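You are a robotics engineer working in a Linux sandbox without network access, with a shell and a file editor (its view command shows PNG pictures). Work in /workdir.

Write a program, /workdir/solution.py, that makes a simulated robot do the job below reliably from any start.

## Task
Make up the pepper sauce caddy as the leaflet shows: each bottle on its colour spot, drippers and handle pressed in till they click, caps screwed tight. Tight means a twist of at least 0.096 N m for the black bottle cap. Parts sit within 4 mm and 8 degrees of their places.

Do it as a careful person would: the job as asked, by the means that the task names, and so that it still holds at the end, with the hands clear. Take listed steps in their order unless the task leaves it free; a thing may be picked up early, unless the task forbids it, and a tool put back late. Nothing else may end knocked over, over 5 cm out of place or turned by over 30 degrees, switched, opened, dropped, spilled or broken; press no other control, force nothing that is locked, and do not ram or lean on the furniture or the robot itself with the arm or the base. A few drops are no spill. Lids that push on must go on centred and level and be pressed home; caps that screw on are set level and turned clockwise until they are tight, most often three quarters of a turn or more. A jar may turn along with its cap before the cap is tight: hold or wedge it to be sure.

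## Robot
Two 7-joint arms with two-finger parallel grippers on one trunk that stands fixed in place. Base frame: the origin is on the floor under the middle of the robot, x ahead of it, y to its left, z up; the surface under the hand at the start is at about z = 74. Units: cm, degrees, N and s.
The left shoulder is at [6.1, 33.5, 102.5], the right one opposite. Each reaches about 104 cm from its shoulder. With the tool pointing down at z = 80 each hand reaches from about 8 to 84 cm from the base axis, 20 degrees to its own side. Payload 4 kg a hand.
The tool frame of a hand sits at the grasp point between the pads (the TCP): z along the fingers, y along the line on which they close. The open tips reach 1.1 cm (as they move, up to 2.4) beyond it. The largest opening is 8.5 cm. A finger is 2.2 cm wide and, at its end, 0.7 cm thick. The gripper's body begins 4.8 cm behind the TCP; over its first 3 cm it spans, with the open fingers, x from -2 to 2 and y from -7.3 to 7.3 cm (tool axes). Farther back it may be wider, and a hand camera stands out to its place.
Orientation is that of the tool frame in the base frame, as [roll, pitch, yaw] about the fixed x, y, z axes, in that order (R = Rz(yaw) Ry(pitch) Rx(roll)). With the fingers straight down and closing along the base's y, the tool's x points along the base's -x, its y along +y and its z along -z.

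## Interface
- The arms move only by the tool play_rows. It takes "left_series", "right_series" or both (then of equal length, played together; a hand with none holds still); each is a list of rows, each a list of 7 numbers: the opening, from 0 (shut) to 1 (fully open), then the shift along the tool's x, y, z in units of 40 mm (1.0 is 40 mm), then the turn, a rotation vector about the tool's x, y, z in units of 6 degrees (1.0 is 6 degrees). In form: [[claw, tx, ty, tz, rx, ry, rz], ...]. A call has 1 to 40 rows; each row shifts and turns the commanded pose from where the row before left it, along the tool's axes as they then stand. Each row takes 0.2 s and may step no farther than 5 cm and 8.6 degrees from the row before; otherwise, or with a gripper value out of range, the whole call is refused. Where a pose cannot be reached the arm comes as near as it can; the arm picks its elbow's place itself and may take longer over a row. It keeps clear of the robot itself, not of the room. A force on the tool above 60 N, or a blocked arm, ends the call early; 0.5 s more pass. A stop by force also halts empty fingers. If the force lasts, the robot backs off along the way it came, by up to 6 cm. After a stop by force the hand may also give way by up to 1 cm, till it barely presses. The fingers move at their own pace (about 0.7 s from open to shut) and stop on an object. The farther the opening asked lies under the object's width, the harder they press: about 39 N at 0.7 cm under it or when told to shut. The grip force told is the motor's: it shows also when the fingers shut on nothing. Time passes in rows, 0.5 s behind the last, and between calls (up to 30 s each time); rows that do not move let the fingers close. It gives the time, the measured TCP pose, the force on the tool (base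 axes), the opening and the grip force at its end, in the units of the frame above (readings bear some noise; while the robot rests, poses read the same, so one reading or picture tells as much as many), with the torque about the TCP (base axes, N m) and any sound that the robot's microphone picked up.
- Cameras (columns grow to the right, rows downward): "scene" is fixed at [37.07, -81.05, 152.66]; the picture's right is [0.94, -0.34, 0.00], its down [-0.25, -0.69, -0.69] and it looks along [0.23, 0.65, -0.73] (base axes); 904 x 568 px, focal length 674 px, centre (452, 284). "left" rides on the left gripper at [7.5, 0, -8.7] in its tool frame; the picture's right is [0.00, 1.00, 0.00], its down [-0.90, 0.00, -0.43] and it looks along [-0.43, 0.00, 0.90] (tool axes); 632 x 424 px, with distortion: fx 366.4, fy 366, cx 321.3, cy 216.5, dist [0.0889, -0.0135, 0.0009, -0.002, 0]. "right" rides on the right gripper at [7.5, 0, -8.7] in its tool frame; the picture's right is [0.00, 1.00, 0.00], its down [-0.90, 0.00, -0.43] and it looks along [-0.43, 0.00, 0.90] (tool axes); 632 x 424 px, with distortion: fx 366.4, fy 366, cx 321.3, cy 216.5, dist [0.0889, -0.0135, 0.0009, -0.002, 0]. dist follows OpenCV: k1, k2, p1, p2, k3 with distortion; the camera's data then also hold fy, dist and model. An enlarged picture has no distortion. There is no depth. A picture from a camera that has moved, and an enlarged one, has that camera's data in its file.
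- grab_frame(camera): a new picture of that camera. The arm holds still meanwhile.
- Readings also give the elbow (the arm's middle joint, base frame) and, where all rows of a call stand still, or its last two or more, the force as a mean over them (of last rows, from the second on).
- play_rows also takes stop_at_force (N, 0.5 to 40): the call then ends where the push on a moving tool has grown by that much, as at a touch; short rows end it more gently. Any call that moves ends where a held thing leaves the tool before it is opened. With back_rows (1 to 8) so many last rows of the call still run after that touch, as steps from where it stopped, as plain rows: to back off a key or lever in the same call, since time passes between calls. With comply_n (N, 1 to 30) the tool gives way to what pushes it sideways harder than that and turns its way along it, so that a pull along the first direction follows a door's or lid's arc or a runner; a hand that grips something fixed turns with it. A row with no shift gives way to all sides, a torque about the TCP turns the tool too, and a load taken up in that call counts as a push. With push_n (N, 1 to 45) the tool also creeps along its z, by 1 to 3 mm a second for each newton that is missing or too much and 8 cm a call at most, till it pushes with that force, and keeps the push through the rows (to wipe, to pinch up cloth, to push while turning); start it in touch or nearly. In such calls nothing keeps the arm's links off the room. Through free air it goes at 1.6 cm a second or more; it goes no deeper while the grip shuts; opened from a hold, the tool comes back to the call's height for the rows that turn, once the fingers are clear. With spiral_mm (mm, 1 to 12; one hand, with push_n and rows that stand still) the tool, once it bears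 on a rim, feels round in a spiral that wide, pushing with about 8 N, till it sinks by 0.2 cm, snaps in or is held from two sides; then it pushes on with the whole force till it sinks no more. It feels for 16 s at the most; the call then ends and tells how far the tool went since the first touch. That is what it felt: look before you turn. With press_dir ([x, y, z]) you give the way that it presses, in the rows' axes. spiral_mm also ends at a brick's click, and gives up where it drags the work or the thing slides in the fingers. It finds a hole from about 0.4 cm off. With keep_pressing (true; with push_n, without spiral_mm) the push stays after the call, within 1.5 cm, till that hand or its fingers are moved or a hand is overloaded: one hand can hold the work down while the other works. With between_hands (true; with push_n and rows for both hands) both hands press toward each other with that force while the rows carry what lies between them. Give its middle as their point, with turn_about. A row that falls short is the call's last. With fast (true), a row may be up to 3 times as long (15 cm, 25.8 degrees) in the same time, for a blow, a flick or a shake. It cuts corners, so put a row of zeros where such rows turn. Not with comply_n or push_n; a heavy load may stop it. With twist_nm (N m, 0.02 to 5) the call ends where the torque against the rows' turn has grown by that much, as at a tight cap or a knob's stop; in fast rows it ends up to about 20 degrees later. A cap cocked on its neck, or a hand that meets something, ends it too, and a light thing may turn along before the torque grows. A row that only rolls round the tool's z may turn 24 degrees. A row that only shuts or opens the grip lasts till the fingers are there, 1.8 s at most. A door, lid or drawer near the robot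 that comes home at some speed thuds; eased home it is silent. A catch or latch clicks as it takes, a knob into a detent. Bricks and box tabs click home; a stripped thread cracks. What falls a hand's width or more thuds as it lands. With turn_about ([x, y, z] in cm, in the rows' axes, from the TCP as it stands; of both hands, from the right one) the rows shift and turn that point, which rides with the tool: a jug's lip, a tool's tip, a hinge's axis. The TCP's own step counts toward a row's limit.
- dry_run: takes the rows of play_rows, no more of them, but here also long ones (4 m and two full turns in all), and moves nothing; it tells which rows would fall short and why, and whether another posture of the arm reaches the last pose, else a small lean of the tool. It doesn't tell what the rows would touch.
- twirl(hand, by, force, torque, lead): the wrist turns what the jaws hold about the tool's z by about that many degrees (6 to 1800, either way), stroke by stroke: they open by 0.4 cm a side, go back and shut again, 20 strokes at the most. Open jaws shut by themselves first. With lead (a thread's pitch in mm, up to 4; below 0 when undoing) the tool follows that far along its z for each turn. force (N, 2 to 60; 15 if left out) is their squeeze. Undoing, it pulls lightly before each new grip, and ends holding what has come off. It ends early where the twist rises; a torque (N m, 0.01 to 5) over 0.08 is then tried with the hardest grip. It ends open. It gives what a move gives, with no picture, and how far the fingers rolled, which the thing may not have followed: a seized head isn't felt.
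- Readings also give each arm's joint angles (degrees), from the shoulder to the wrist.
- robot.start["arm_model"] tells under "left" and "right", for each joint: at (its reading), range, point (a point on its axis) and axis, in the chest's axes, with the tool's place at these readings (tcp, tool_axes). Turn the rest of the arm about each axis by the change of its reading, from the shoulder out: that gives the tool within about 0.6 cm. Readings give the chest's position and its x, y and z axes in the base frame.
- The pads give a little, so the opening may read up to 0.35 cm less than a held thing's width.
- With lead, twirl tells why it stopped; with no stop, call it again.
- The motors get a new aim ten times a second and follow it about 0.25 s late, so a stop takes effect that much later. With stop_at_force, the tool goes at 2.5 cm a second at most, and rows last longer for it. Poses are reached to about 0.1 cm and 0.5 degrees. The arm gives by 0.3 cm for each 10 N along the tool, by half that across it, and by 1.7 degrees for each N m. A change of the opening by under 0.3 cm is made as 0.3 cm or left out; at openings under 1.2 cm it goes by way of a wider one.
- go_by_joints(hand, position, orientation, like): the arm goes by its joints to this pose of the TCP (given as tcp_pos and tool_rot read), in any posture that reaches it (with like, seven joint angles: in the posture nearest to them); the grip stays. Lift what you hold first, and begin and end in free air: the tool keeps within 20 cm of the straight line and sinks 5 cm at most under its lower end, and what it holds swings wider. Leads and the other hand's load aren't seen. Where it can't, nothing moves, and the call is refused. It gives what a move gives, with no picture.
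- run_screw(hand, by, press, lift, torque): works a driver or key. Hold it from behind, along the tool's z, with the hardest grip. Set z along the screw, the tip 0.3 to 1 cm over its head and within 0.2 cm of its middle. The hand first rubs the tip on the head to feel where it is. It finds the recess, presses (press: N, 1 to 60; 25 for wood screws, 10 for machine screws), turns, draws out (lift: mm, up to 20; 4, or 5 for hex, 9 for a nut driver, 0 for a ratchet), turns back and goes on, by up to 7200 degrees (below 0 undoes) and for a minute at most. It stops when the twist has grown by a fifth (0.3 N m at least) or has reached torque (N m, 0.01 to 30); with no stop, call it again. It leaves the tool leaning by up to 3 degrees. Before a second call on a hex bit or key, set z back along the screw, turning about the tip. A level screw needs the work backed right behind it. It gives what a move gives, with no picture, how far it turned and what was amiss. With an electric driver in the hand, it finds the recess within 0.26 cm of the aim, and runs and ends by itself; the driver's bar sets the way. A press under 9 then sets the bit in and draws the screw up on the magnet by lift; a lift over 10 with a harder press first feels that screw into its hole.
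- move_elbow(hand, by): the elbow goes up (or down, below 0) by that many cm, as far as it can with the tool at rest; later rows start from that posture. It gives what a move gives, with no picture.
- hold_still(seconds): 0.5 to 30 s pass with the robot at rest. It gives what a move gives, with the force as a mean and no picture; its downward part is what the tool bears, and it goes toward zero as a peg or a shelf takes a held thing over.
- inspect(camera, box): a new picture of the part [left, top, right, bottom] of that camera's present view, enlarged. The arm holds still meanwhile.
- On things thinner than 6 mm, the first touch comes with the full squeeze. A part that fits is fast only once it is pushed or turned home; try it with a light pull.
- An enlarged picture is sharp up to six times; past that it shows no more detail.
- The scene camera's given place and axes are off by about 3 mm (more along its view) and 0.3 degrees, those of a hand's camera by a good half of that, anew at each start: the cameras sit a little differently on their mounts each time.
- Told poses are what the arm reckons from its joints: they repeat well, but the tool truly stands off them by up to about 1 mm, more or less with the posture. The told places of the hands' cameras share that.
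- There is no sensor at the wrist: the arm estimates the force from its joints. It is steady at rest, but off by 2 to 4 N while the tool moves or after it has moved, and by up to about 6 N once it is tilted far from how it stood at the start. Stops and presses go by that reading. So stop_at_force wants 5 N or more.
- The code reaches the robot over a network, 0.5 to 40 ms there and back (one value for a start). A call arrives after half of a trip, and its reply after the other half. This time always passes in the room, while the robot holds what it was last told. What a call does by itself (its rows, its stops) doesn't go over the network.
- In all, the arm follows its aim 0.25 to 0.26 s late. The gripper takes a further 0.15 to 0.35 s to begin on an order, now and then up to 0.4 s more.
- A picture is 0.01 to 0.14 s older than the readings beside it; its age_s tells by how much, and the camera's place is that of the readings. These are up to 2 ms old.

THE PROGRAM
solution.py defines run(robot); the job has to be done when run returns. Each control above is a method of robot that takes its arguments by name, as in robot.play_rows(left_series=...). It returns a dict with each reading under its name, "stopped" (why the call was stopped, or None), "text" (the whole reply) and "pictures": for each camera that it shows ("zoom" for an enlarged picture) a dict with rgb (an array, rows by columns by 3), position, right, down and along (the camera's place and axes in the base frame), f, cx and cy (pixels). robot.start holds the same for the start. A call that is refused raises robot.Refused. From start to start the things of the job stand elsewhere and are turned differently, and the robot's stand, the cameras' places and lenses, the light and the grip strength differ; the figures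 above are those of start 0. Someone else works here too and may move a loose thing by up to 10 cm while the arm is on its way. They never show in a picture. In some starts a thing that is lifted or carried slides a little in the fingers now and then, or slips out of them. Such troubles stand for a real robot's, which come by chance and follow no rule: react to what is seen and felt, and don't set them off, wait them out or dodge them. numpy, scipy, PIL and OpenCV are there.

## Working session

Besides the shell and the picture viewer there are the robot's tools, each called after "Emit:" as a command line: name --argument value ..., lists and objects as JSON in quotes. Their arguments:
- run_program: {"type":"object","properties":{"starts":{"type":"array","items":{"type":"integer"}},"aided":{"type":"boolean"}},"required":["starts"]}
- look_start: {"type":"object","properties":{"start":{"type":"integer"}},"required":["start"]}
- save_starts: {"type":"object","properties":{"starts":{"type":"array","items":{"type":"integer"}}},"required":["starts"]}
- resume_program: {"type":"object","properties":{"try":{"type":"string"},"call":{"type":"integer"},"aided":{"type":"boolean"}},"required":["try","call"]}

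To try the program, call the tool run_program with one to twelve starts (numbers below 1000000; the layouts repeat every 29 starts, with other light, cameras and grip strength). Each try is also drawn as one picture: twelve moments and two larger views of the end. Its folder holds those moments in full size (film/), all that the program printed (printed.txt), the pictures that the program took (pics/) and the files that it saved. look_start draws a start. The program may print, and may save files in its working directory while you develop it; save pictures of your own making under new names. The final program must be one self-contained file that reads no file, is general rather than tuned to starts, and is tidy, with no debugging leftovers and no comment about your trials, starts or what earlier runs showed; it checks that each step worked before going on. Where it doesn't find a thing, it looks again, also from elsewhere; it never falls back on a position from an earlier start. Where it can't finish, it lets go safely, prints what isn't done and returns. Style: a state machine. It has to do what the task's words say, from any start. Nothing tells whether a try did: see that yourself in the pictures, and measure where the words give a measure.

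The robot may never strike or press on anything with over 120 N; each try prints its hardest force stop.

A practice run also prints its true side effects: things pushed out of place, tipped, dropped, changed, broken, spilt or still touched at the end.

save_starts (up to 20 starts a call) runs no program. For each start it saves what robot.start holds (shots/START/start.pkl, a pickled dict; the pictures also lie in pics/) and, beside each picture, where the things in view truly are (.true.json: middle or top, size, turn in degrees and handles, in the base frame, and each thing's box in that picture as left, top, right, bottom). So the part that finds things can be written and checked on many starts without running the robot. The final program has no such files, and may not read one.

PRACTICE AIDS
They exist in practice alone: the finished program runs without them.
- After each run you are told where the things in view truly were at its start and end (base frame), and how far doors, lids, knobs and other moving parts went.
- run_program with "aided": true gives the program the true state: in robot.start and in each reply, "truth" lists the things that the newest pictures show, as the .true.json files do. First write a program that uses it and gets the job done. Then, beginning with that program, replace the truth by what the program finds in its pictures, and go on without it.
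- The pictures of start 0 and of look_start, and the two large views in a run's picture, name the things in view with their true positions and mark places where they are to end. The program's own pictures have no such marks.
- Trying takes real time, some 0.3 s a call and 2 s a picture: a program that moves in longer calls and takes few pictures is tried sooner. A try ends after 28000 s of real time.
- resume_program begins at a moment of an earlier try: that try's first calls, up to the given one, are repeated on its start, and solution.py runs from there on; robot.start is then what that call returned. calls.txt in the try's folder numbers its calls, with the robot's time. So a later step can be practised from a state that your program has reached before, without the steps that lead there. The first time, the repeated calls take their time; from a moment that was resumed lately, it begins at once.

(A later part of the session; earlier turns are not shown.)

```bash
cd /workdir; python3 build.py; md5sum solution.py; wc -l solution.py; cat src/a_geom.py src/d_arm.py; python3 -m pyflakes solution.py 2>&1 | head; grep -n -i -E "open\(|pickle|debug|trial|start [0-9]|truth|todo" solution.py
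```

```text
44726471822abb8632055aa441737a34  solution.py
2293 solution.py
"""Makes up the pepper sauce caddy: dividers, bottles, drippers, caps and handle, in the leaflet's order.

The hands' cameras find every part by its colour and by fitting its edges. The state machine Job then takes,
carries, aims, seats, fastens and checks one part after another, and searches for what was moved or has fallen."""

import contextlib
import copy
import functools
import itertools
import re

import cv2
import numpy as np
from scipy.spatial.transform import Rotation

# ----------------------------------------------------------------------------
# Frames (cm, degrees; poses are 4 x 4 matrices)
# ----------------------------------------------------------------------------

X, Y, Z = np.eye(3)


def frame(position=(0, 0, 0), rotation=np.eye(3)):
    pose = np.eye(4)
    pose[:3, :3], pose[:3, 3] = rotation, position
    return pose


def shift(x=0.0, y=0.0, z=0.0):
    return frame((x, y, z))


def turn(x=0.0, y=0.0, z=0.0):
    """The turn by a rotation vector given in degrees."""
    return frame(rotation=cv2.Rodrigues(np.radians([x, y, z], dtype=float))[0])


def nudge(six):
    return shift(*six[:3]) @ turn(*six[3:])


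def inverse(pose):
    return frame(-pose[:3, :3].T @ pose[:3, 3], pose[:3, :3].T)


def apply(pose, points):
    return np.asarray(points, float) @ pose[:3, :3].T + pose[:3, 3]


def rotation_vector(pose):
    return Rotation.from_matrix(pose[:3, :3]).as_rotvec(degrees=True)


def numbers_of(pose):
    return np.concatenate([pose[:3, 3], rotation_vector(pose)])


def heading(pose):
    return float(np.degrees(np.arctan2(pose[1, 0], pose[0, 0])))


def lean(pose):
    """The angle between a frame's z axis and the vertical."""
    return float(np.degrees(np.arccos(min(1.0, abs(pose[2, 2])))))


def wrap(angle, period=360.0):
    return (angle + period / 2) % period - period / 2


def dot(a, b):
    return np.einsum("...i,...i", a, b)


def norm(vectors):
    return np.sqrt(dot(vectors, vectors))


def unit(vectors):
    return vectors / np.maximum(norm(vectors), 1e-9)[..., None]


def apart(a, b):
    """The level distance between two poses."""
    return float(norm(a[:2, 3] - b[:2, 3]))


def mirrored(*values):
    return itertools.product(*[(-v, v) for v in values])


def lattice(xs, ys, zs):
    return np.array(list(itertools.product(xs, ys, zs)), float)


def circle(radius, height, count=12):
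    angles = np.linspace(0, 2 * np.pi, count, endpoint=False)
    return np.stack([radius * np.cos(angles), radius * np.sin(angles), np.full(count, height)], 1)


# ----------------------------------------------------------------------------
# One arm with its gripper and camera
# ----------------------------------------------------------------------------

TABLE = 74.0
FULL_OPENING = 8.5
GIVE = 0.055            # cm by which the arm is sent deeper than it stands, for each N of a push
DOWN = turn(y=180)


class Trouble(Exception):
    """A step did not work."""


class Blocked(Trouble):
    """A way is barred; nothing has moved."""


def upright(yaw, pitch=0.0, roll=0.0):
    """The turn of a tool that points down; pitch swings the fingers toward the camera's side."""
    return turn(z=yaw) @ turn(x=roll, y=pitch) @ DOWN


def split(pose):
    """A tool's turn as its lean (a level rotation vector) and its yaw."""
    axis = np.cross(Z, -pose[:3, 2])
    tilt = unit(axis) * np.degrees(np.arctan2(norm(axis), -pose[2, 2]))
    return tilt, heading(turn(*-tilt) @ pose @ DOWN)


def line(start, end, step=4.0, spin=None):
    """The poses after start on the straight way to end, in steps of at most step cm."""
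    (tilt_a, yaw_a), (tilt_b, yaw_b) = split(start), split(end)
    yaw = wrap(yaw_b - yaw_a)
    if spin is not None:
        yaw = spin + wrap(yaw - spin)
    way, tilt = end[:3, 3] - start[:3, 3], tilt_b - tilt_a
    angle = np.hypot(yaw, norm(tilt)) * (1 + max(norm(tilt_a), norm(tilt_b)) / 300)
    count = int(np.ceil(max(norm(way) / step, angle / min(7.8, 4 * step), 1)))
    return [shift(*start[:3, 3] + share * way) @ turn(*tilt_a + share * tilt) @ upright(yaw_a + share * yaw)
            for share in np.arange(1, count + 1) / count]


def through(poses, step):
    return [pose for a, b in zip(poses, poses[1:]) for pose in line(a, b, step)]


class Arm:
    def __init__(self, robot, side):
        self.robot, self.side = robot, side
        model = robot.start["arm_model"][side]
        chest = frame(robot.start["chest position"], np.array(robot.start["chest axes"]).T)
        joints = apply(chest, model["point"] + [model["tcp"]])
        self.shoulder = joints[1]
        self.upper, self.fore, self.hand = norm(np.diff(joints[[1, 3, 5, 7]], axis=0))
        self.reach = self.upper + self.fore - 1.3
        self.roll_sense = np.sign(np.dot(model["axis"][6], model["tool_axes"][2]))
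        self.outward = np.sign(self.shoulder[1])
        self.clicks = 0
        self.read(robot.start)
        self.aim, self.opening = self.pose, min(self.width, FULL_OPENING)
        self.lens = View(robot.start["pictures"][side])
        self.camera, self.mount = inverse(self.pose) @ self.lens.told, np.eye(4)
        self.held, self.held_width = None, 0.0

    def read(self, reply):
        self.pose = frame(reply[self.side + "_tcp_pos"],
                          Rotation.from_euler("xyz", reply[self.side + "_tool_rot"], degrees=True).as_matrix())
        self.width = reply[self.side + "_gripper_width"]
        self.twist = reply[self.side + "_ft_torque"][2]
        self.joints = reply[self.side + "_joint angles"]
        self.stopped = reply["stopped"]
        self.clicks += reply["text"].count("snap")

    def call(self, control, **arguments):
        try:
            reply = getattr(self.robot, control)(**arguments)
        except self.robot.Refused as refusal:
            raise Trouble(f"{control} was refused: {refusal}") from refusal
        if self.side + "_tcp_pos" in reply:
            self.read(reply)
        return reply

    # Reach

    def wrist(self, pose):
        return pose[..., :3, 3] - self.hand * pose[..., :3, 2]

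    def posture(self, pose):
        """With the elbow up: the stretch (cm), the upper arm's rise, the forearm's heading, the wrist's bend,
        its twist (zero with the camera away from the elbow) and the forearm's roll (zero with the hand bent down)."""
        way = self.wrist(pose) - self.shoulder
        stretch, ahead, side = norm(way), unit(way), unit(np.cross(Z, way))
        along = (self.upper ** 2 - self.fore ** 2 + stretch ** 2) / (2 * stretch)
        along = np.clip(along, -self.upper, self.upper)[..., None]
        upper = along * ahead + np.sqrt(self.upper ** 2 - along ** 2) * np.cross(ahead, side)
        fore, (x, y, z) = unit(way - upper), np.moveaxis(pose[..., :3, :3], -1, 0)
        return stretch, *np.degrees([np.arctan2(upper[..., 2], dot(upper, np.cross(side, Z))),
                                     np.arctan2(way[..., 1], way[..., 0]), np.arccos(dot(fore, z)),
                                     np.arctan2(dot(fore, y), dot(fore, x)),
                                     np.arctan2(dot(z, side), dot(z, np.cross(side, fore)))])

    def strain(self, pose):
        """How awkward a pose is, or each of several: zero if easy, infinite if out of reach."""
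        stretch, rise, _, bend, twist, roll = self.posture(pose)
        across = -np.minimum(self.outward * pose[..., 1, 3], self.outward * self.wrist(pose)[..., 1])
        beyond = np.array([(stretch - self.reach + 4) / 3, (37 - stretch) / 3, (rise - 72) / 10, (bend - 98) / 10,
                           (abs(twist) - 100) / 35, (abs(roll) - 70) / 25, (across - 24) / 7])
        cost = (np.maximum(beyond, 0) ** 2).sum(0) + (np.maximum(40 - bend, 0) / 12) ** 2
        return np.where(beyond.max(0) < 1.3, cost, np.inf)[()]

    def within_reach(self, pose):
        """The pose, drawn toward the shoulder as far as the arm needs."""
        for _ in range(40):
            stretch, _, _, bend, _, _ = self.posture(pose)
            if stretch < self.reach + 0.2 and bend < 111:
                break
            pose = shift(*0.5 * unit((self.shoulder - self.wrist(pose))[:2])) @ pose
        return pose

    def spin_to(self, pose):
        """About how far the tool has to yaw to get there without passing the wrist's stop."""
        bearing = self.posture(self.pose)[2]
        _, _, new_bearing, _, new_twist, _ = self.posture(pose)
        return new_twist + self.roll_sense * self.joints[6] + wrap(new_bearing - bearing)

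    # Moves

    def miss(self):
        """How far the tool stands from where it was sent (cm, degrees)."""
        off = inverse(self.aim) @ self.pose
        return float(norm(off[:3, 3])), float(norm(rotation_vector(off)))

    def rows(self, path):
        steps = [inverse(a) @ b for a, b in zip([self.aim] + path, path)]
        return [[float(v) for v in (self.opening / FULL_OPENING, *s[:3, 3] / 4, *rotation_vector(s) / 6)]
                for s in steps]

    def can_follow(self, path):
        """Whether the robot finds nearly all of a path in reach and clear of its other arm."""
        rows = self.rows(path[::-(len(path) // 40 + 1)][::-1])
        short = re.search(r"fall short: row ([\d, ]+)", self.call("dry_run", **{self.side + "_series": rows})["text"])
        return not short or short[1].count(",") < 2

    def follow(self, path, **options):
        """Plays the poses as rows. Tells whether the call ran to its end."""
        rows = self.rows(path)
        self.aim = path[-1]
        for first in range(0, len(rows), 40):
            self.call("play_rows", **{self.side + "_series": rows[first:first + 40]}, **options)
            if self.stopped or "push_n" in options:
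                self.aim = self.pose
            if self.has_lost_load():
                raise Trouble(f"the {self.held.kind.name} slipped out of the fingers")
            if self.stopped:
                return False
        return True

    def go(self, path, **options):
        """Follows a path through free air to its end."""
        for _ in range(3):
            if not self.follow(path, **options):
                raise Trouble(f"the {self.side} arm was stopped: {self.stopped}")
            distance, angle = self.miss()
            if distance < 0.25 and angle < 1.2:
                return
            self.aim, path = self.pose, line(self.pose, path[-1], 1.0)
            if distance > 3 or angle > 10:
                break
        if distance > 0.6 or angle > 3:
            raise Trouble(f"the {self.side} arm fell short by {distance:.1f} cm and {angle:.0f} degrees")

    def move(self, pose, step=3.0, **options):
        self.go(line(self.aim, pose, step), **options)

    def withdraw(self, pose):
        """Goes toward a pose as far as the arm can."""
        self.follow(line(self.aim, self.within_reach(pose), 1.2))
        self.aim = self.pose

    def unwind(self, pose):
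        """Goes to a pose by the joints, into the posture with the upper arm ahead and the elbow up."""
        angles = Rotation.from_matrix(pose[:3, :3]).as_euler("xyz", degrees=True)
        self.call("go_by_joints", hand=self.side, position=pose[:3, 3].tolist(), orientation=angles.tolist(),
                  like=[0, 25, 0, 80, 0, 80, float(-self.roll_sense * self.posture(pose)[4])])
        self.aim = self.pose

    def settle(self, pose, points, tolerance=0.035):
        """Corrects the aim until points that ride with the tool are level with their places at this pose."""
        self.move(pose, 1.0)
        for _ in range(5):
            now = apply(self.pose, points)
            if norm((apply(pose, points) - now)[:, :2]).max() < tolerance:
                return
            centre = shift(*now.mean(0))
            error = numbers_of(inverse(centre) @ pose @ inverse(self.pose) @ centre)
            self.follow([centre @ nudge(0.8 * error) @ inverse(centre) @ self.aim])

    def set_opening(self, width):
        self.opening = float(np.clip(width, 0, FULL_OPENING))
        self.follow([self.aim])

    def bear_down(self, force, path):
        """Presses straight down along a path and keeps the push."""
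        self.follow(path, push_n=float(force), press_dir=(-Z @ self.pose[:3, :3]).tolist(), keep_pressing=True)

    def ease_off(self, force):
        self.follow(line(self.aim, shift(z=GIVE * force) @ self.aim, 1.0))
        self.aim = self.pose

    def push_down(self, force):
        self.bear_down(force, [self.aim] * 7)
        self.ease_off(force)

    def has_lost_load(self):
        return self.held is not None and self.width < self.held_width - 0.45

    # Pictures

    def covered(self, view):
        """Marks what this hand and its load hide in a view."""
        view.blockers.append((fingers_cover(self.width), self.pose, 0.15))
        if self.held:
            view.blockers.append((self.held.kind.shape, self.held.pose, 0.1))
        return view

    def look(self, points=None):
        """A picture from the hand; given points, it is enlarged round them."""
        if points is None:
            picture = self.call("grab_frame", camera=self.side)["pictures"][self.side]
        else:
            self.lens.pose, size = self.pose @ self.camera @ self.mount, self.lens.size
            pixels = np.clip(self.lens.project(points), 0, size)
            half = np.clip(((np.ptp(pixels, axis=0) + 16) / size).max(), 1 / 6, 1) * size / 2
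            middle = np.clip((pixels.min(0) + pixels.max(0)) / 2, half, size - half)
            box = [int(v) for v in (*middle - half, *middle + half)]
            picture = self.call("inspect", camera=self.side, box=box)["pictures"]["zoom"]
        return self.covered(View(picture, self.mount))

    def calibrate(self):
        """Finds how the camera truly sits on its mount from the fingers in its first picture."""
        view = View(self.robot.start["pictures"][self.side])
        fits = [fit_edges([view], fingers_shape(self.width), lambda n: view.told @ inverse(self.camera @ nudge(n)),
                          [0.17, 0.17, 0.25, 0.17, 0.17, 0.17], 0.02, [*guess, 0, 0, 0])
                for guess in [0 * Z, *mirrored(0.2, 0.2, 0.35)]]
        numbers, support, _ = max(fits, key=lambda fit: fit[1])
        if support > 0.5:
            self.mount = nudge(numbers)
        return self.covered(View(self.robot.start["pictures"][self.side], self.mount))
python3.13: No module named pyflakes
297:    trials = np.random.default_rng(0).normal(size=(1500, len(spread)))
318:                guesses = change + size * trials * (np.arange(len(trials)) > 0)[:, None]
```

```bash
cd /workdir; cat src/f_find.py src/f_lost.py
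```

```text
# ----------------------------------------------------------------------------
# Finding things in wide pictures of the table
# ----------------------------------------------------------------------------

# Colours as measured against the table's: log red / green, log blue / green, and the spread of each.
TINTS = {"grey": (0.39, 0.02, 0.12, 0.1), "cedar": (0.79, -0.32, 0.12, 0.14), "pine": (0.63, -0.36, 0.1, 0.14),
         "red": (1.45, -0.08, 0.36, 0.2), "brown": (0.68, -0.1, 0.2, 0.14), "yellow": (0.58, -1.4, 0.16, 0.55),
         "green": (-0.03, -0.75, 0.18, 0.32)}


def tones_of(view):
    """For each pixel, measured against the table: log red / green, log blue / green and log brightness."""
    top = lattice(np.arange(30, 85, 1.5), np.arange(-55, 55, 1.5), [TABLE])
    table = np.median(view.sample(np.vstack([view.project(top[view.sees(top)]), view.centre])[None])[0], 0)
    ratio = np.log((cv2.GaussianBlur(view.rgb, (0, 0), 0.8) + 4) / (table + 4))
    return ratio[..., 0] - ratio[..., 1], ratio[..., 2] - ratio[..., 1], ratio.mean(2)


def likeness(tones, look):
    """How well each pixel matches a look."""
    red, blue, light = tones
    if look == "solid":
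        return np.clip(np.maximum((np.hypot(red, blue) - 0.1) / 0.15, (-0.7 - light) / 0.3), 0, 1)
    if look == "dark wood":
        return likeness(tones, "solid") * np.clip(np.maximum((-0.4 - light) / 0.5, (blue + 0.28) / 0.12), 0, 1)
    if look == "white":
        return likeness(tones, "grey") * np.clip((light + 0.05) / 0.25, 0, 1)
    if look == "black":
        return np.maximum(likeness(tones, "grey") * np.clip(-light / 0.3, 0, 1), np.clip((-0.9 - light) / 0.3, 0, 1))
    a, b, da, db = TINTS[look]
    return np.exp(-(((red - a) / da) ** 2 + ((blue - b) / db) ** 2) ** 2 / 6)


class Survey:
    """Searches several views for a kind's marks; what has been found is left out of later searches."""

    STEP = 0.4
    XS, YS = np.arange(24, 108, STEP), np.arange(-64, 64, STEP)

    def __init__(self, views):
        self.views = [view.seen_from(np.eye(4)) for view in views]
        self.tones = [tones_of(view) for view in views]
        self.unexplained = [np.ones(view.rgb.shape[:2], np.uint8) for view in views]
        for view, mask in zip(views, self.unexplained):
            for shape, pose, _ in view.blockers:
                self.blank(view, mask, shape, pose)

    @staticmethod
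    def blank(view, mask, shape, pose):
        for cloud in shape.clouds(5):
            hull = cv2.convexHull(np.rint(view.project(apply(pose, cloud))).astype(np.int32))
            cv2.fillConvexPoly(mask, hull, 0)
            cv2.polylines(mask, [hull], True, 0, 5)

    def explain(self, thing):
        for view, mask in zip(self.views, self.unexplained):
            self.blank(view, mask, thing.kind.shape, thing.pose)
            view.blockers.append((thing.kind.shape, thing.pose, 0.1))

    def evidence(self, look, height):
        """A map of how well the views agree on that look at that height over the table."""
        points = np.stack(np.broadcast_arrays(self.XS[:, None], self.YS, TABLE + height), -1)
        name, maps = "solid" if look == "clear" else look, []
        for view, tones, mask in zip(self.views, self.tones, self.unexplained):
            pixels = view.project(points).astype(np.float32)
            maps.append([cv2.remap(image, pixels, None, cv2.INTER_LINEAR) for image in (likeness(tones, name), mask)])
        values, seen = np.moveaxis(maps, 1, 0)
        if name != "solid":
            return (values * seen).sum(0) / (seen.sum(0) + 0.3)
        hull = np.where(seen.any(0), np.where(seen, values, 1).min(0), 0.3)
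        return 1 - hull if look == "clear" else hull

    def places(self, kind, count):
        """The best few places for a kind by its marks, as (score, pose)."""
        maps = [self.evidence(look, points[0, 2]).astype(np.float32) for look, points in kind.marks]
        yaws = np.arange(0, kind.period or 1, 4.0 if kind.radius > 5 else 10.0)
        best, best_yaw = np.zeros((2, len(self.XS), len(self.YS)))
        for yaw in yaws:
            score = 1.0
            for evidence, (look, points) in zip(maps, kind.marks):
                cells = np.rint(apply(turn(z=yaw), points)[:, :2] / self.STEP).astype(int)
                half = np.abs(cells).max()
                kernel = np.zeros((2 * half + 1,) * 2, np.float32)
                np.add.at(kernel, tuple((cells + half).T), 1 / len(cells))
                share = cv2.filter2D(evidence, -1, kernel, borderType=cv2.BORDER_REPLICATE)
                score = score * (share ** 2 if look == "clear" else share)
            best, best_yaw = np.maximum(best, score), np.where(score > best, yaw, best_yaw)
        smooth, found = cv2.GaussianBlur(best, (0, 0), 0.8), []
        for _ in range(count):
            i, j = np.unravel_index(smooth.argmax(), smooth.shape)
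            found.append((float(best[i, j]), shift(self.XS[i], self.YS[j], TABLE) @ turn(z=best_yaw[i, j])))
            cv2.circle(smooth, (int(j), int(i)), int(min(kind.radius + 0.8, 4) / self.STEP), 0, -1)
        return found

    def refine(self, kind, pose):
        """Fits a kind's edges near a pose on the table; gives the support and the pose."""
        def pose_of(n):
            return pose @ shift(n[0], n[1]) @ turn(z=n[2])
        spread = [0.3, 0.3, min(8.0, 25 / kind.radius) if kind.period else 1e-3]
        numbers, support, _ = fit_edges(self.views, kind.shape, pose_of, spread, 0.06)
        return support, pose_of(numbers)

    def find(self, kind):
        """The pose of the likeliest thing of this kind that is not yet explained, if there is one."""
        places = self.places(kind, 3)
        turns = (0, -25, 25) if kind.period == 90 else (0, 180) if kind is RACK else (0,)
        fits = [(score, *self.refine(kind, pose @ turn(z=by))) for score, pose in places for by in turns
                if score >= max(0.2, 0.6 * places[0][0])]
        _, support, pose = max(fits, key=lambda fit: fit[0] * fit[1], default=(0, 0, None))
        return pose if support > 0.3 else None

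    def spots(self, caddy):
        """Where each colour's spot lies in the caddy."""
        cells = [np.array([x, y, FLOOR]) for x, y in mirrored(CELL, CELL)]
        match = np.zeros((len(cells), len(COLOURS)))
        for (i, cell), (j, colour) in itertools.product(enumerate(cells), enumerate(COLOURS)):
            points = apply(caddy.pose, cell + circle(0.5, 0.15))
            values = [view.sample(view.project(points)[None], likeness(tones, colour))[0][view.sees(points)]
                      for view, tones in zip(self.views, self.tones)]
            match[i, j] = np.concatenate(values + [[0]]).mean()
        order = max(itertools.permutations(range(len(cells))), key=lambda o: match[o, range(len(o))].sum())
        if np.sort(match[order, range(len(order))])[1] < 0.3:
            raise Trouble("the colour spots are not plain to see")
        return {colour: cells[i] for colour, i in zip(COLOURS, order)}


def told_by_slot(views, kind, pose):
    """The pose; flipped if it is a divider's and its face shows the slot on the other side."""
    def plainness(pose):
        total = 0.0
        for view in views:
            eye = apply(inverse(pose), view.eye)
            heights = np.linspace(0.4, 1.8, 6) + PLATE_HEIGHT / 2 * (kind is LONG)
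            points = apply(pose, lattice([-1.1, 0, 1.1], [0.4 * np.sign(eye[1])], heights)).reshape(3, -1, 3)
            left, slot, right = view.sample(view.project(points), np.log(view.rgb + 10))
            contrast = np.minimum(norm(slot - left), norm(slot - right)) * view.sees(points[1])
            total += unit(eye)[1] ** 2 * contrast.mean()
        return total

    return pose @ kind.flip if kind in DIVIDERS and plainness(pose @ kind.flip) > plainness(pose) + 0.02 else pose


def any_attitude(view, part):
    """The support and the pose of a small round part that is about where it should be, but may lie in any way."""
    def fit(tilt, yaw):
        def pose_of(n):
            return shift(*part.middle) @ nudge(n) @ turn(z=yaw) @ turn(y=tilt) @ shift(*-part.kind.middle)
        numbers, support, _ = fit_edges([view], part.kind.shape, pose_of, [0.15, 0.15, 0.06, 7, 7, 7])
        return support - 0.2, pose_of(numbers)

    return max((fit(tilt, yaw) for tilt in range(0, 181, 30) for yaw in range(0, 360, 30 if tilt % 180 else 360)),
               key=lambda pair: pair[0])


class Lookout(Survey):
    """Searches for a part that has fallen and may lie in any way, on the table or on the known things."""

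    FARTHEST = 100.0        # beyond this x no hand reaches the table
    LEVELS = np.arange(0.2, 6.5, 0.4)
    TILTS = ((0, 0), (25, 0), (-25, 0), (0, 22), (0, -22))

    def __init__(self, views, known, look):
        super().__init__(views)
        self.known, self.open = known, [mask.copy() for mask in self.unexplained]
        for thing in known:
            self.explain(thing)
            if thing.kind.height > self.LEVELS[-1]:
                for view, mask in zip(views, self.open):
                    self.blank(view, mask, thing.kind.shape, thing.pose)
        self.known_edges = []
        self.fields = [self.field_of(view, likeness(tones, look), mask)
                       for view, tones, mask in zip(self.views, self.tones, self.unexplained)]

    @staticmethod
    def agreement(edges, directions):
        """How well edges, given as vectors at twice their normal's angle, run along directions in a picture."""
        du, dv = unit(directions).T
        return edges[..., 0] * (dv * dv - du * du) - edges[..., 1] * 2 * du * dv

    @staticmethod
    def nearness(points, near, within=35):
        return 1 / (1 + (norm(points[..., :2] - near[:2]) / within) ** 2)

    def field_of(self, view, alike, unexplained):
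        """For each pixel: the nearby edges that no known thing accounts for, how far it has the part's look,
        and how far that is unexplained. Also notes how plainly the edges of the known things show."""
        smooth = cv2.GaussianBlur(view.rgb, (0, 0), 0.8)
        per_cm = view.focal[0] / max(20, view.eye[2] - TABLE)
        patch = np.ones((int(4 * per_cm) * 2 + 1,) * 2, np.uint8)
        beyond_the_table = cv2.morphologyEx(unexplained * (alike > 0.3), cv2.MORPH_OPEN, patch)
        alike = alike * (1 - cv2.dilate(beyond_the_table, patch[::2, ::2]))
        layers = np.dstack([smooth, 60 * cv2.GaussianBlur(alike, (0, 0), 1.2)])
        dy, dx = np.array(np.gradient(layers, axis=(0, 1))) * 120 / (60 + smooth.mean(2, keepdims=True))
        doubled = np.stack([(dx * dx - dy * dy).sum(2), 2 * (dx * dy).sum(2)], -1)
        edges = (doubled / (norm(doubled)[..., None] + 8.0 ** 2)).astype(np.float32)
        dashes = []
        for thing in self.known:
            shape, eye = thing.kind.shape, apply(inverse(thing.pose), view.eye)
            points, tangents = shape.edges(eye)
            ends = points[:, None] + tangents[:, None] * [[-0.6], [0.6]] * shape.spacing
            dashes.append(apply(thing.pose, ends[~shape.hides(points, eye)]))
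        dashes = np.vstack(dashes)
        ends = view.project(dashes)
        across = unit(ends[:, 1] - ends[:, 0])[:, ::-1] * [1, -1]
        beside = view.sample(ends.mean(1) + np.arange(-2, 3)[:, None, None] * across, edges)
        seen = view.inside(ends).all(1)
        self.known_edges.append((dashes.mean(1)[seen], self.agreement(beside, ends[:, 1] - ends[:, 0]).max(0)[seen]))
        cv2.polylines(edges, np.rint(ends).astype(np.int32), False, 0, 3)
        nearby = 0.245 * per_cm * cv2.GaussianBlur(edges, (0, 0), 0.35 * per_cm)
        return np.dstack([nearby, alike, alike * unexplained]).astype(np.float32)

    def cover(self, kind, pose):
        """How well the known edges that a part in this pose would hide, away from its own, are hidden indeed."""
        back, showing = inverse(pose), []
        for view, (points, plainness) in zip(self.views, self.known_edges):
            eye = apply(back, view.eye)
            own, behind = kind.shape.edges(eye)[0], kind.shape.hides(apply(back, points), eye, -0.1)
            own = view.project(apply(pose, own[~kind.shape.hides(own, eye)]))
            showing.extend(plainness[behind][(norm(view.project(points[behind])[:, None] - own) > 3.5).all(1)])
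        return (1 - np.maximum(np.array(showing) - 0.1, 0).sum() / (len(showing) + 12)) ** 2

    def likely_spots(self, near, count):
        """Places that have the part's look in all views, the unexplained and the near ones first."""
        spots, merits = lattice(self.XS[::2], self.YS[::2], [TABLE]), []
        for height in (0.8, 2.5):
            pixels = [view.project(spots + height * Z).reshape(len(self.XS[::2]), -1, 2) for view in self.views]
            seen = np.array([view.sample(at, mask) * view.inside(at)
                             for view, at, mask in zip(self.views, pixels, self.open)], bool)
            looks = np.array([view.sample(at, field[..., 2:])
                              for view, at, field in zip(self.views, pixels, self.fields)])
            merits.append(looks[..., 0].min(0, where=seen, initial=1) * (seen.sum(0) > 1)
                          * (0.3 + looks[..., 1].max(0, where=seen, initial=0)))
        merits = np.max(merits, 0).ravel() * self.nearness(spots, near, 12) * (spots[:, 0] < self.FARTHEST)
        return spots[np.argsort(-merits)[:count]]

    def ground(self):
        """A map of how high the known things are, as far as a part could lie on them."""
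        heights = np.zeros((len(self.XS), len(self.YS)))
        for thing in self.known:
            i, j = np.nonzero(np.hypot(self.XS[:, None] - thing.pose[0, 3], self.YS - thing.pose[1, 3])
                              < thing.kind.radius)
            points = np.stack(np.broadcast_arrays(self.XS[i, None], self.YS[j, None], TABLE + self.LEVELS), -1)
            inside = thing.kind.shape.distance(apply(inverse(thing.pose), points)) < 0
            heights[i, j] = np.maximum(heights[i, j], (inside * (self.LEVELS + 0.2)).max(1))
        return heights

    def match(self, kind, pose, shifts):
        """How well the pictures bear out a part's edges and its look in a pose, for each of some shifts of it."""
        sums, counts, count = np.zeros((3, len(shifts))), np.zeros((2, len(shifts))), 40
        for view, field, is_open in zip(self.views, self.fields, self.open):
            eye = apply(inverse(pose), view.eye - shifts[0])
            points, tangents = kind.shape.edges(eye)
            shown = np.flatnonzero(~kind.shape.hides(points, eye))
            if not len(shown):
                continue
            shown = shown[np.linspace(0, len(shown) - 1, count).astype(int)]
            pixels = view.project(shifts[:, None] + apply(pose, np.vstack([points[shown], kind.body])))
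            ahead = view.project(shifts[0] + apply(pose, points[shown] + 0.1 * tangents[shown]))
            seen = view.sample(pixels, is_open) * view.inside(pixels)
            values = view.sample(pixels, field) * seen[..., None]
            along = np.clip(self.agreement(values[:, :count], ahead - pixels[0, :count]), -0.3, 1)
            sums += [along.sum(1), *values[:, count:, 2:].sum(1).T]
            counts += [seen[:, :count].sum(1), seen[:, count:].sum(1)]
        edges, look, fresh = sums / (counts[[0, 1, 1]] + [[count], [2], [2]])
        return np.array([edges, look ** 2 * (1 + fresh) / 2])

    def guesses(self, kind, near, count):
        """The likeliest few poses, from dropping the part in many attitudes onto many spots."""
        spots, ground, found = self.likely_spots(near, 450), self.ground(), []
        attitudes = [turn(*tilt) @ rest for rest in [np.eye(4)] + [r.pose for r in kind.rests] for tilt in self.TILTS]
        for attitude in attitudes + [turn(x=45)] * (kind in DIVIDERS):
            for yaw in np.arange(0, 360, min(30, 70 / norm(kind.outline - kind.middle).max())):
                pose = frame(rotation=(turn(z=yaw) @ attitude)[:3, :3]) @ shift(*-kind.body[0])
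                under = apply(pose, kind.skin)
                cells = np.rint((spots[:, None, :2] + under[:, :2] - (self.XS[0], self.YS[0])) / self.STEP)
                i, j = np.moveaxis(np.clip(cells, 0, np.array(ground.shape) - 1).astype(int), -1, 0)
                shifts = spots + np.outer((ground[i, j] - under[:, 2]).max(1), Z)
                scores = self.match(kind, pose, shifts).prod(0) * self.nearness(spots, near)
                for _ in range(2):
                    best = scores.argmax()
                    found.append((scores[best], shift(*shifts[best]) @ pose))
                    scores[norm(shifts - shifts[best]) < 4] = 0
        found = sorted(found, key=lambda pair: -pair[0])[:10 * count]
        return [pose for _, pose in sorted(found, key=lambda pair: -pair[0] * self.cover(kind, pair[1]))[:count]]

    def rate(self, kind, pose, near, spread, is_likely=False):
        """Fits a part's edges near a pose, with the doubt in level axes; gives a score and the pose.

        In a slot or seat most of its edges fall on known ones, so there the support alone may speak for it."""
        middle = shift(*apply(pose, kind.middle))

        def pose_of(n):
            return middle @ nudge(n) @ inverse(middle) @ pose
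        numbers, support, _ = fit_edges(self.views, kind.shape, pose_of, spread, 0.06)
        found = pose_of(numbers)
        edges, look = self.match(kind, found, np.zeros((1, 3)))[:, 0]
        score = look * max(support * edges, is_likely * 2 * (support - 0.42))
        return score * self.cover(kind, found) * self.nearness(middle[:3, 3], near), found

    def locate(self, part, likely):
        """The pose of a part, if it is in sight: one of the likely ones, upright on the table, or fallen."""
        kind, near = part.kind, part.middle
        fits = [self.rate(kind, pose, near, [0.3, 0.3, 0.15, 1.5, 1.5, 2], True) for pose in likely]
        standing = self.find(kind) if kind.marks else None
        if standing is not None:
            fits.append(self.rate(kind, standing, near, [0.1, 0.1, 0.001, 0.001, 0.001, 2]))
        fallen = [self.rate(kind, pose, near, [0.35, 0.35, 0.25, 6, 6, 5]) for pose in self.guesses(kind, near, 16)]
        fallen += [self.rate(kind, best_of(fallen) @ change, near, [0.2, 0.2, 0.15, 4, 4, 3])
                   for change in (np.eye(4), kind.flip, turn(z=15), turn(z=-15))]
        score, pose = max(fallen, key=lambda fit: fit[0])
        if kind in DIVIDERS and pose[:3, 2] @ part.pose[:3, 2] < 0:
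            pose = pose @ kind.flip
        pose = shift(z=max(0, TABLE - apply(pose, kind.outline)[:, 2].min())) @ told_by_slot(self.views, kind, pose)
        has_stood = kind.marks and part.stands() and part.pose[2, 3] < TABLE + 0.5
        score, pose = max(fits + [(score * (0.6 if has_stood else 0.8), pose)], key=lambda fit: fit[0])
        return pose if score > 0.03 else None
```

```bash
cd /workdir; cat src/g_plan.py
```

```text
# ----------------------------------------------------------------------------
# Grips and ways that keep clear of the things on the table
# ----------------------------------------------------------------------------

STANDOFF = 6.0          # the hand looks at a thing from this far behind its grip
SPARE = 2.0             # the fingers open this much wider than a thing to take it
LET_GO = 1.4            # and this much to leave it
EASY_REACH = 63.0       # level distance from a shoulder up to which the hand can stand upright


def gaps(points, things, most):
    """How far each point is from the nearest thing, or most if that is less."""
    found = np.full(points.shape[:-1], most, float)
    for thing in things:
        pose, kind = thing.pose, thing.kind
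        local = (points - pose[:3, 3]) @ pose[:3, :3]
        near = (norm(local[..., :2]) < kind.radius + found) & (local[..., 2] < kind.height + found)
        if near.any():
            found[near] = np.minimum(found[near], kind.shape.distance(local[near]))
    return found


def hand_gaps(pose, width, things):
    """How far the hand is from the things, and how far over the table."""
    balls = hand_balls(round(width, 1))
    points, radii = apply(pose, balls[:, :3]), balls[:, 3]
    return (gaps(points, things, radii + 4) - radii).min(), (points[:, 2] - radii).min() - TABLE


def hand_clearance(pose, width, things):
    """The gap round a hand that may come as near to the table as it likes, short of touching it."""
    gap, height = hand_gaps(pose, width, things)
    return gap if height > 0.12 else 0.0


def part_clearance(kind, pose, things):
    return gaps(apply(pose, kind.skin), things, 4).min()


def clearance(arm, pose, things):
    """The smallest gap round a hand and its load in a pose."""
    room = min(hand_gaps(pose, max(arm.width, arm.opening), things))
    if not arm.held:
        return room
    kind, load = arm.held.kind, pose @ arm.held.local
    return min(room, part_clearance(kind, load, things), apply(load, kind.outline)[:, 2].min() - TABLE)


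def crowding(gap):
    return np.inf if gap < 0.12 else (max(0.0, 1.5 - gap) / 0.7) ** 2


def headroom(arm, goal, things):
    """The tool's height at which it passes over the loose things near its way, even if they were moved."""
    way = np.linspace(arm.aim[:2, 3], goal[:2, 3], 20)
    tops = [thing.kind.height for thing in things if thing.carrier is None and thing.kind.grips
            and norm(way - thing.pose[:2, 3]).min() < 18]
    hanging = finger_tip(arm.opening)
    if arm.held:
        hanging = goal[2, 3] - apply(goal @ arm.held.local, arm.held.kind.outline)[:, 2].min()
    return TABLE + max(tops, default=0) + 1.0 + hanging


def across(arm, start, end, step, spin):
    """The straight way; where the wrist would come straight on it, the hand stands upright half way."""
    way = np.array(line(start, end, 1.0, spin))
    if arm.posture(way)[3].min() > 20:
        return line(start, end, step, spin)
    middle = shift(*way[len(way) // 2, :3, 3]) @ upright(split(way[len(way) // 2])[1])
    return line(start, middle, step, spin / 2) + line(middle, end, step, spin / 2)


def route(arm, goal, things):
    """The lowest clear way to a pose: up, across and down; up and down at a slant only where it has to be."""
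    def clear(path, needed):
        return all(clearance(arm, pose, things) >= needed for pose in path)

    def above(pose, height, asides):
        needed = min(clearance(arm, pose, things), 1) - 0.3
        tops = (arm.within_reach(shift(*aside[:2], height - pose[2, 3]) @ pose) for aside in asides)
        return next((top for top in tops if clear([top], 2.2) and clear(line(pose, top, 1.5), needed)), None)

    start, step, spin = arm.aim, 3.0 if arm.held else 4.0, arm.spin_to(goal)
    at_ends = min(clearance(arm, start, things), clearance(arm, goal, things), 1)
    if apart(start, goal) < 1.5 and abs(spin) < 10 and clear(line(start, goal, 1.0), at_ends - 0.3):
        return line(start, goal, step)
    lowest = max(start[2, 3], goal[2, 3])
    if apart(start, goal) > 8:
        lowest = max(lowest, headroom(arm, goal, things))
    for asides in ([0 * Z], [0 * Z, *circle(8, 0, 8)]):
        for height in np.arange(lowest, TABLE + 42, 1.5):
            up, over = above(start, height, asides), above(goal, height, asides)
            if up is not None and over is not None and clear(across(arm, up, over, 2.0, spin), 2.2):
                return [*line(start, up, step), up, *across(arm, up, over, step, spin), over, *line(over, goal, step)]
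    raise Blocked(f"no clear way for the {arm.side} hand")


class Grasp:
    """A way to take a thing: the tool's poses from the look to the grip, and from there until it is free."""

    def __init__(self, arm, thing, grip):
        self.arm, self.thing, self.grip, self.width = arm, thing, grip.pose, grip.width

    def is_like(self, other):
        off = inverse(self.grip) @ other.grip
        return (self.arm is other.arm and self.thing is other.thing
                and norm(off[:3, 3]) < 1.5 and norm(rotation_vector(off)) < 9)

    def ways(self):
        thing = self.thing
        if thing.kind is SHORT and thing.carrier:
            return self.under_the_handle()
        at = thing.pose @ self.grip
        way_in, lifted = [at @ shift(z=-STANDOFF), at], shift(z=1.5) @ at
        if thing.carrier:       # a part that leans would jam in the rack and lift that too
            straight = shift(*apply(thing.pose, Z) - Z) @ turn(z=heading(thing.pose)) @ self.grip
            return way_in, [straight, shift(z=3.0) @ straight]
        return way_in, [thing.pose @ shift(z=3.0) @ self.grip] if thing.stands() else [lifted, lifted @ shift(z=-4.0)]

    def under_the_handle(self):
        """The short divider stands so near the handle that the hand has to lean away from that."""
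        rack = self.thing.carrier.pose
        plate = inverse(rack) @ self.thing.pose
        plate = shift(plate[0, 3], 0, RACK_FLOOR) @ turn(z=180 * round(heading(plate) / 180))

        def leaning(angle, about, lift=0.0):
            return rack @ shift(z=about + lift) @ turn(x=angle) @ shift(z=-about) @ plate @ self.grip

        return ([leaning(20, 3.2) @ shift(z=-STANDOFF), leaning(20, 3.2), leaning(7.5, 1.0)],
                [leaning(10, 1.0, 0.5), leaning(16, 1.0, 1.0), leaning(22, 1.0, 1.8), leaning(22, 1.0, 4.0)])

    def slant(self, tool):
        """The cost of the hand's lean."""
        return (lean(tool) / (11 if self.thing.kind is CAP else 21)) ** 2

    def strain(self):
        thing, (way_in, way_out) = self.thing, self.ways()
        camera_over_short_end = thing.kind is SHORT and thing.is_top_up() and self.grip[0, 3] * self.grip[0, 0] > 0
        return (max(self.arm.strain(pose) for pose in way_in + way_out) + self.slant(way_in[-1])
                + 4 * camera_over_short_end)

    def crowding(self, things):
        thing, (way_in, way_out) = self.thing, self.ways()
        others = [other for other in things if other is not thing]
        poses = [pose for a, b in zip(way_in, way_in[1:]) for pose in line(a, b, 2.0)] + way_in[:1]
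        gap = min([hand_clearance(pose, self.width + SPARE, others) for pose in poses]
                  + [hand_clearance(pose, self.width, others) for pose in way_in[-1:] + way_out])
        rising = np.outer(np.arange(0, 14, 1.5), Z)[:, None] + apply(way_out[-1] @ inverse(self.grip), thing.kind.skin)
        if crowding(gap) == np.inf or not thing.stands() and gaps(rising, others, 1).min() < 0.9:
            return np.inf
        eye, sight = (way_in[0] @ self.arm.camera)[:3, 3], apply(thing.pose, thing.kind.outline)
        hidden = np.any([other.kind.shape.hides(apply(inverse(other.pose), sight), apply(inverse(other.pose), eye))
                         for other in others if other is not thing.carrier and apart(other.pose, thing.pose) < 20]
                        + [np.zeros(len(sight), bool)], 0)
        return crowding(gap) + 6 * hidden.mean()


class Tipping(Grasp):
    """A way to take a divider that is on edge: one finger first tips it about its foot to the slope of the hand."""

    SLOPES = (0, -12, 12, -22, 22, -32, 32, -42, 42)

    def __init__(self, arm, thing, grip, slope):
        super().__init__(arm, thing, grip)
        self.slope = slope

    @property
    def angle(self):
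        return self.slope - np.degrees(np.arctan2(*self.thing.pose[2, 1:3]))

    def is_like(self, other):
        return super().is_like(other) and getattr(other, "slope", 0) == self.slope

    def ways(self):
        pose, tip, higher = self.thing.pose, turn(x=self.angle), min(0.6, abs(self.angle) / 30)
        meeting = pose @ shift(z=3.9) @ tip @ shift(z=higher - 3.9) @ self.grip
        return ([meeting @ shift(z=-STANDOFF), meeting, pose @ tip @ self.grip],
                [pose @ tip @ shift(z=3.0 + abs(self.slope) / 20) @ self.grip])

    def strain(self):
        return super().strain() + (self.angle / 18) ** 2 if abs(self.angle) < 55 else np.inf


def grasps_of(parts, arms):
    return [grasp for part in parts for grip in part.grips() for arm in arms
            for grasp in ([Tipping(arm, part, grip, slope) for slope in Tipping.SLOPES] if part.is_on_edge() else
                          [Grasp(arm, part, grip)])]


def reach_cost(distance):
    return (np.maximum(0, np.abs(distance - 52) - 4) / 5) ** 2


def places(kind, attitude, spots, things):
    """A part's poses on each spot of the table, turned every way, and the room that it has there."""
    corners = apply(attitude, kind.outline)
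    patch = lattice(*np.linspace(corners.min(0), corners.max(0), 7).T[:2], [1.0])
    frames = np.array([[shift(*spot)] for spot in spots]) @ [turn(z=yaw) for yaw in range(0, 360, 30)]
    frames = frames.reshape(-1, 4, 4)
    points = frames[:, None, :3, 3] + patch @ frames[:, :3, :3].transpose(0, 2, 1)
    return frames @ attitude, gaps(points, things, 8).min(1)


def places_for_caddy(caddy, arms, things):
    """Seats on the table, and costs that are low where it is clear and both hands reach with ease."""
    seats, room = places(CADDY, np.eye(4), lattice(range(36, 68, 2), range(-16, 17, 2), [TABLE]), things)
    far = norm(seats[:, None, :2, 3] - [arm.shoulder[:2] for arm in arms]).max(1)
    costs = reach_cost(far) + norm(seats[:, :3, 3] - caddy.pose[:3, 3]) / 20 + (np.maximum(0, 3 - room) / 1.2) ** 2
    return seats, np.where((far < EASY_REACH - 1) & (room > 1.2), costs, np.inf)


def places_for_part(part, rest, levers, arms, things, tried):
    """Seats on the table for a part to stand, or to lie as rest says, and their costs.

    It should be easy to take from there, if lying by one of the levers, and it should not be left as it was before."""
    spots = lattice(range(36, 76, 3), range(-45, 46, 3), [TABLE])
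    seats, room = places(part.kind, rest.pose if rest else np.eye(4), spots, things)
    far = norm(seats[:, None, :2, 3] - [arm.shoulder[:2] for arm in arms]).min(1)
    costs = reach_cost(far)
    if rest:
        costs = costs / 4 + np.min([arm.strain(seats @ lever.pose) for arm, lever in levers], 0, initial=np.inf)
    costs += norm(seats[:, :3, 3] - part.pose[:3, 3]) / 20 + (np.maximum(0, 8 - room) / 2.5) ** 2
    for pose in tried:
        costs += 8 * (norm(seats[:, :3, 3] - pose[:3, 3]) < 10) * (seats[:, :3, 2] @ pose[:3, 2] > 0.95)
    return seats, np.where(room > 2, costs, np.inf)


def cheapest(options, first_cost, further_cost):
    """The option with the least sum of two costs, and that sum; the dearer cost is reckoned only where needed."""
    best, least = None, np.inf
    for cost, option in sorted(((first_cost(o), o) for o in options), key=lambda pair: pair[0]):
        if cost >= least:
            break
        cost += further_cost(option)
        if cost < least:
            best, least = option, cost
    return best, least


def viewpoint(arm, target, pose, distance):
    """The tool's pose, turned as given, from which its camera looks at a point from that far."""
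    camera = pose @ arm.camera
    return shift(*np.array(target) - distance * camera[:3, 2] - camera[:3, 3]) @ pose


def lookouts(arms, point, things):
    """Hands and poses from which a place on the table is seen, over the fingers and from different sides."""
    def cost(arm, pose):
        if arm.strain(pose) == np.inf:
            return np.inf
        eye = (pose @ arm.camera)[:3, 3]
        hidden = [t.kind.shape.hides(apply(inverse(t.pose), point + circle(3, 0.5)), apply(inverse(t.pose), eye))
                  for t in things]
        return (arm.strain(pose) + crowding(clearance(arm, pose, things) - 2) + 4 * np.any(hidden, 0).mean()
                + norm(eye - point) / 10 + 5 * (arm is not arms[0]))

    options = [(arm, viewpoint(arm, point + 5 * (pose @ arm.camera)[:3, 1], pose, distance))
               for arm in arms for yaw in range(0, 360, 20) for distance in (36, 44, 52)
               for pose in ([turn(z=yaw) @ frame(rotation=arm.aim[:3, :3])] if arm.held else
                            [upright(yaw, pitch) for pitch in range(-15, 46, 15)])]
    costs = np.array([cost(*option) for option in options])
    sights = unit(np.array([(pose @ arm.camera)[:3, 3] for arm, pose in options]) - point)
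    for _ in range(8):
        best = costs.argmin()
        if costs[best] < np.inf:
            yield options[best]
        unlike = norm(sights - sights[best])
        costs += np.where(unlike < 0.15, np.inf, 6 * np.exp(-(unlike / 0.4) ** 2))


def best_way(part, ways, arms, things):
    """Of several shifts of a part, the one that brings it best into the open."""
    kind, skin = part.kind, apply(part.pose, part.kind.skin)

    def merit(way):
        passing = gaps(np.linspace(0, way, 9)[:, None] + skin + 0.2 * Z, things, 4).min(1)
        room = gaps((skin + way) * [1, 1, 0] + (TABLE + 0.2) * Z, things, 4).min()
        far = min(norm((part.middle + way - arm.shoulder)[:2]) for arm in arms)
        scraping = max(0, min(passing[0], 0.3) - passing.min() - 0.2)
        rolling = 0 if kind.period == 180 else norm(np.cross(way, part.pose[:3, 2]))
        moved = Thing(kind, shift(*way) @ part.pose)
        _, taking = cheapest(grasps_of([moved], arms), lambda g: g.strain(), lambda g: g.crowding(things))
        return room - 10 * scraping - (norm(way) + abs(far - 52)) / 8 - rolling / 2 - min(taking, 40) / 4

    return max(ways, key=merit)


def best_stroke(points, yaws, way, arms, things):
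    """The arm, and the pose of its shut fingers at one of the points, from which they can best go that way."""
    def strain(option):
        arm, pose = option
        return (max(arm.strain(pose), arm.strain(shift(*way) @ pose)) + (lean(pose) / 21) ** 2
                + norm(apply(pose, finger_tip(1.1) * Z) - points.mean(0)))

    def crowded(option):
        shifts = *np.linspace(0, way, 7), 4 * Z
        return crowding(min(hand_clearance(shift(*by) @ option[1], 1.1, things) for by in shifts))

    poses = [shift(*point + 0.8 * np.sin(np.radians(abs(pitch))) * Z) @ upright(yaw, pitch) @ shift(z=-finger_tip(1.1))
             for point in points for yaw in yaws for pitch in (0, -20, 20, -35, 35, 50)]
    best, _ = cheapest(itertools.product(arms, poses), strain, crowded)
    if best is None:
        raise Trouble("a fallen part lies out of reach")
    return best


def plan_drag(part, arms, things):
    """The arm, the pose of its shut fingers on top of a part, and the shift that brings the part into the open."""
    way = best_way(part, [way for length in (4, 7, 10) for way in circle(length, 0, 16)], arms, things)
    points = apply(part.pose, part.kind.body)
    points[:, 2] = apply(part.pose, part.kind.skin)[:, 2].max()
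    return *best_stroke(points, range(0, 360, 30), way, arms, things), way


def plan_push(part, rack, arms, things):
    """The arm, the pose of its shut fingers behind a part on the rack, and the shift that takes it off the rails."""
    along, skin = rack.pose[:3, 0], apply(inverse(rack.pose) @ part.pose, part.kind.skin)
    ways = [side * along * (10.5 - (side * skin[:, 0]).min()) for side in (-1, 1)
            if skin[side * (skin[:, 0] - skin[:, 0].mean()) > 2, 1].max(initial=0) < RACK_PITCH - 0.5]
    if not ways:
        raise Trouble(f"the {part.kind.name} lies between the handle's posts")
    way = best_way(part, ways, arms, things)
    behind = 8.8 * np.sign(way @ along) - way @ along
    points = apply(rack.pose, lattice([behind], skin[:, 1].mean() + np.arange(-1.5, 1.6, 0.75), [RAIL_TOP + 0.25]))
    return *best_stroke(points, heading(rack.pose) + np.arange(0, 360, 45), way, arms, things), way
```

```bash
cd /workdir; sed -i 's/\btrials\b/samples/g' src/b_fit.py; python3 build.py; awk 'length>120' solution.py | wc -l; python3 -c "import solution; print(solution.run)"; cp solution.py tmp/final_v2.py; rm -rf src_035; cp -r src src_035; md5sum solution.py
```

```text
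0
<function run at 0x7f27d4dc5a80>
38c8ad4e60690c8f47977e72862c11e6  solution.py
```

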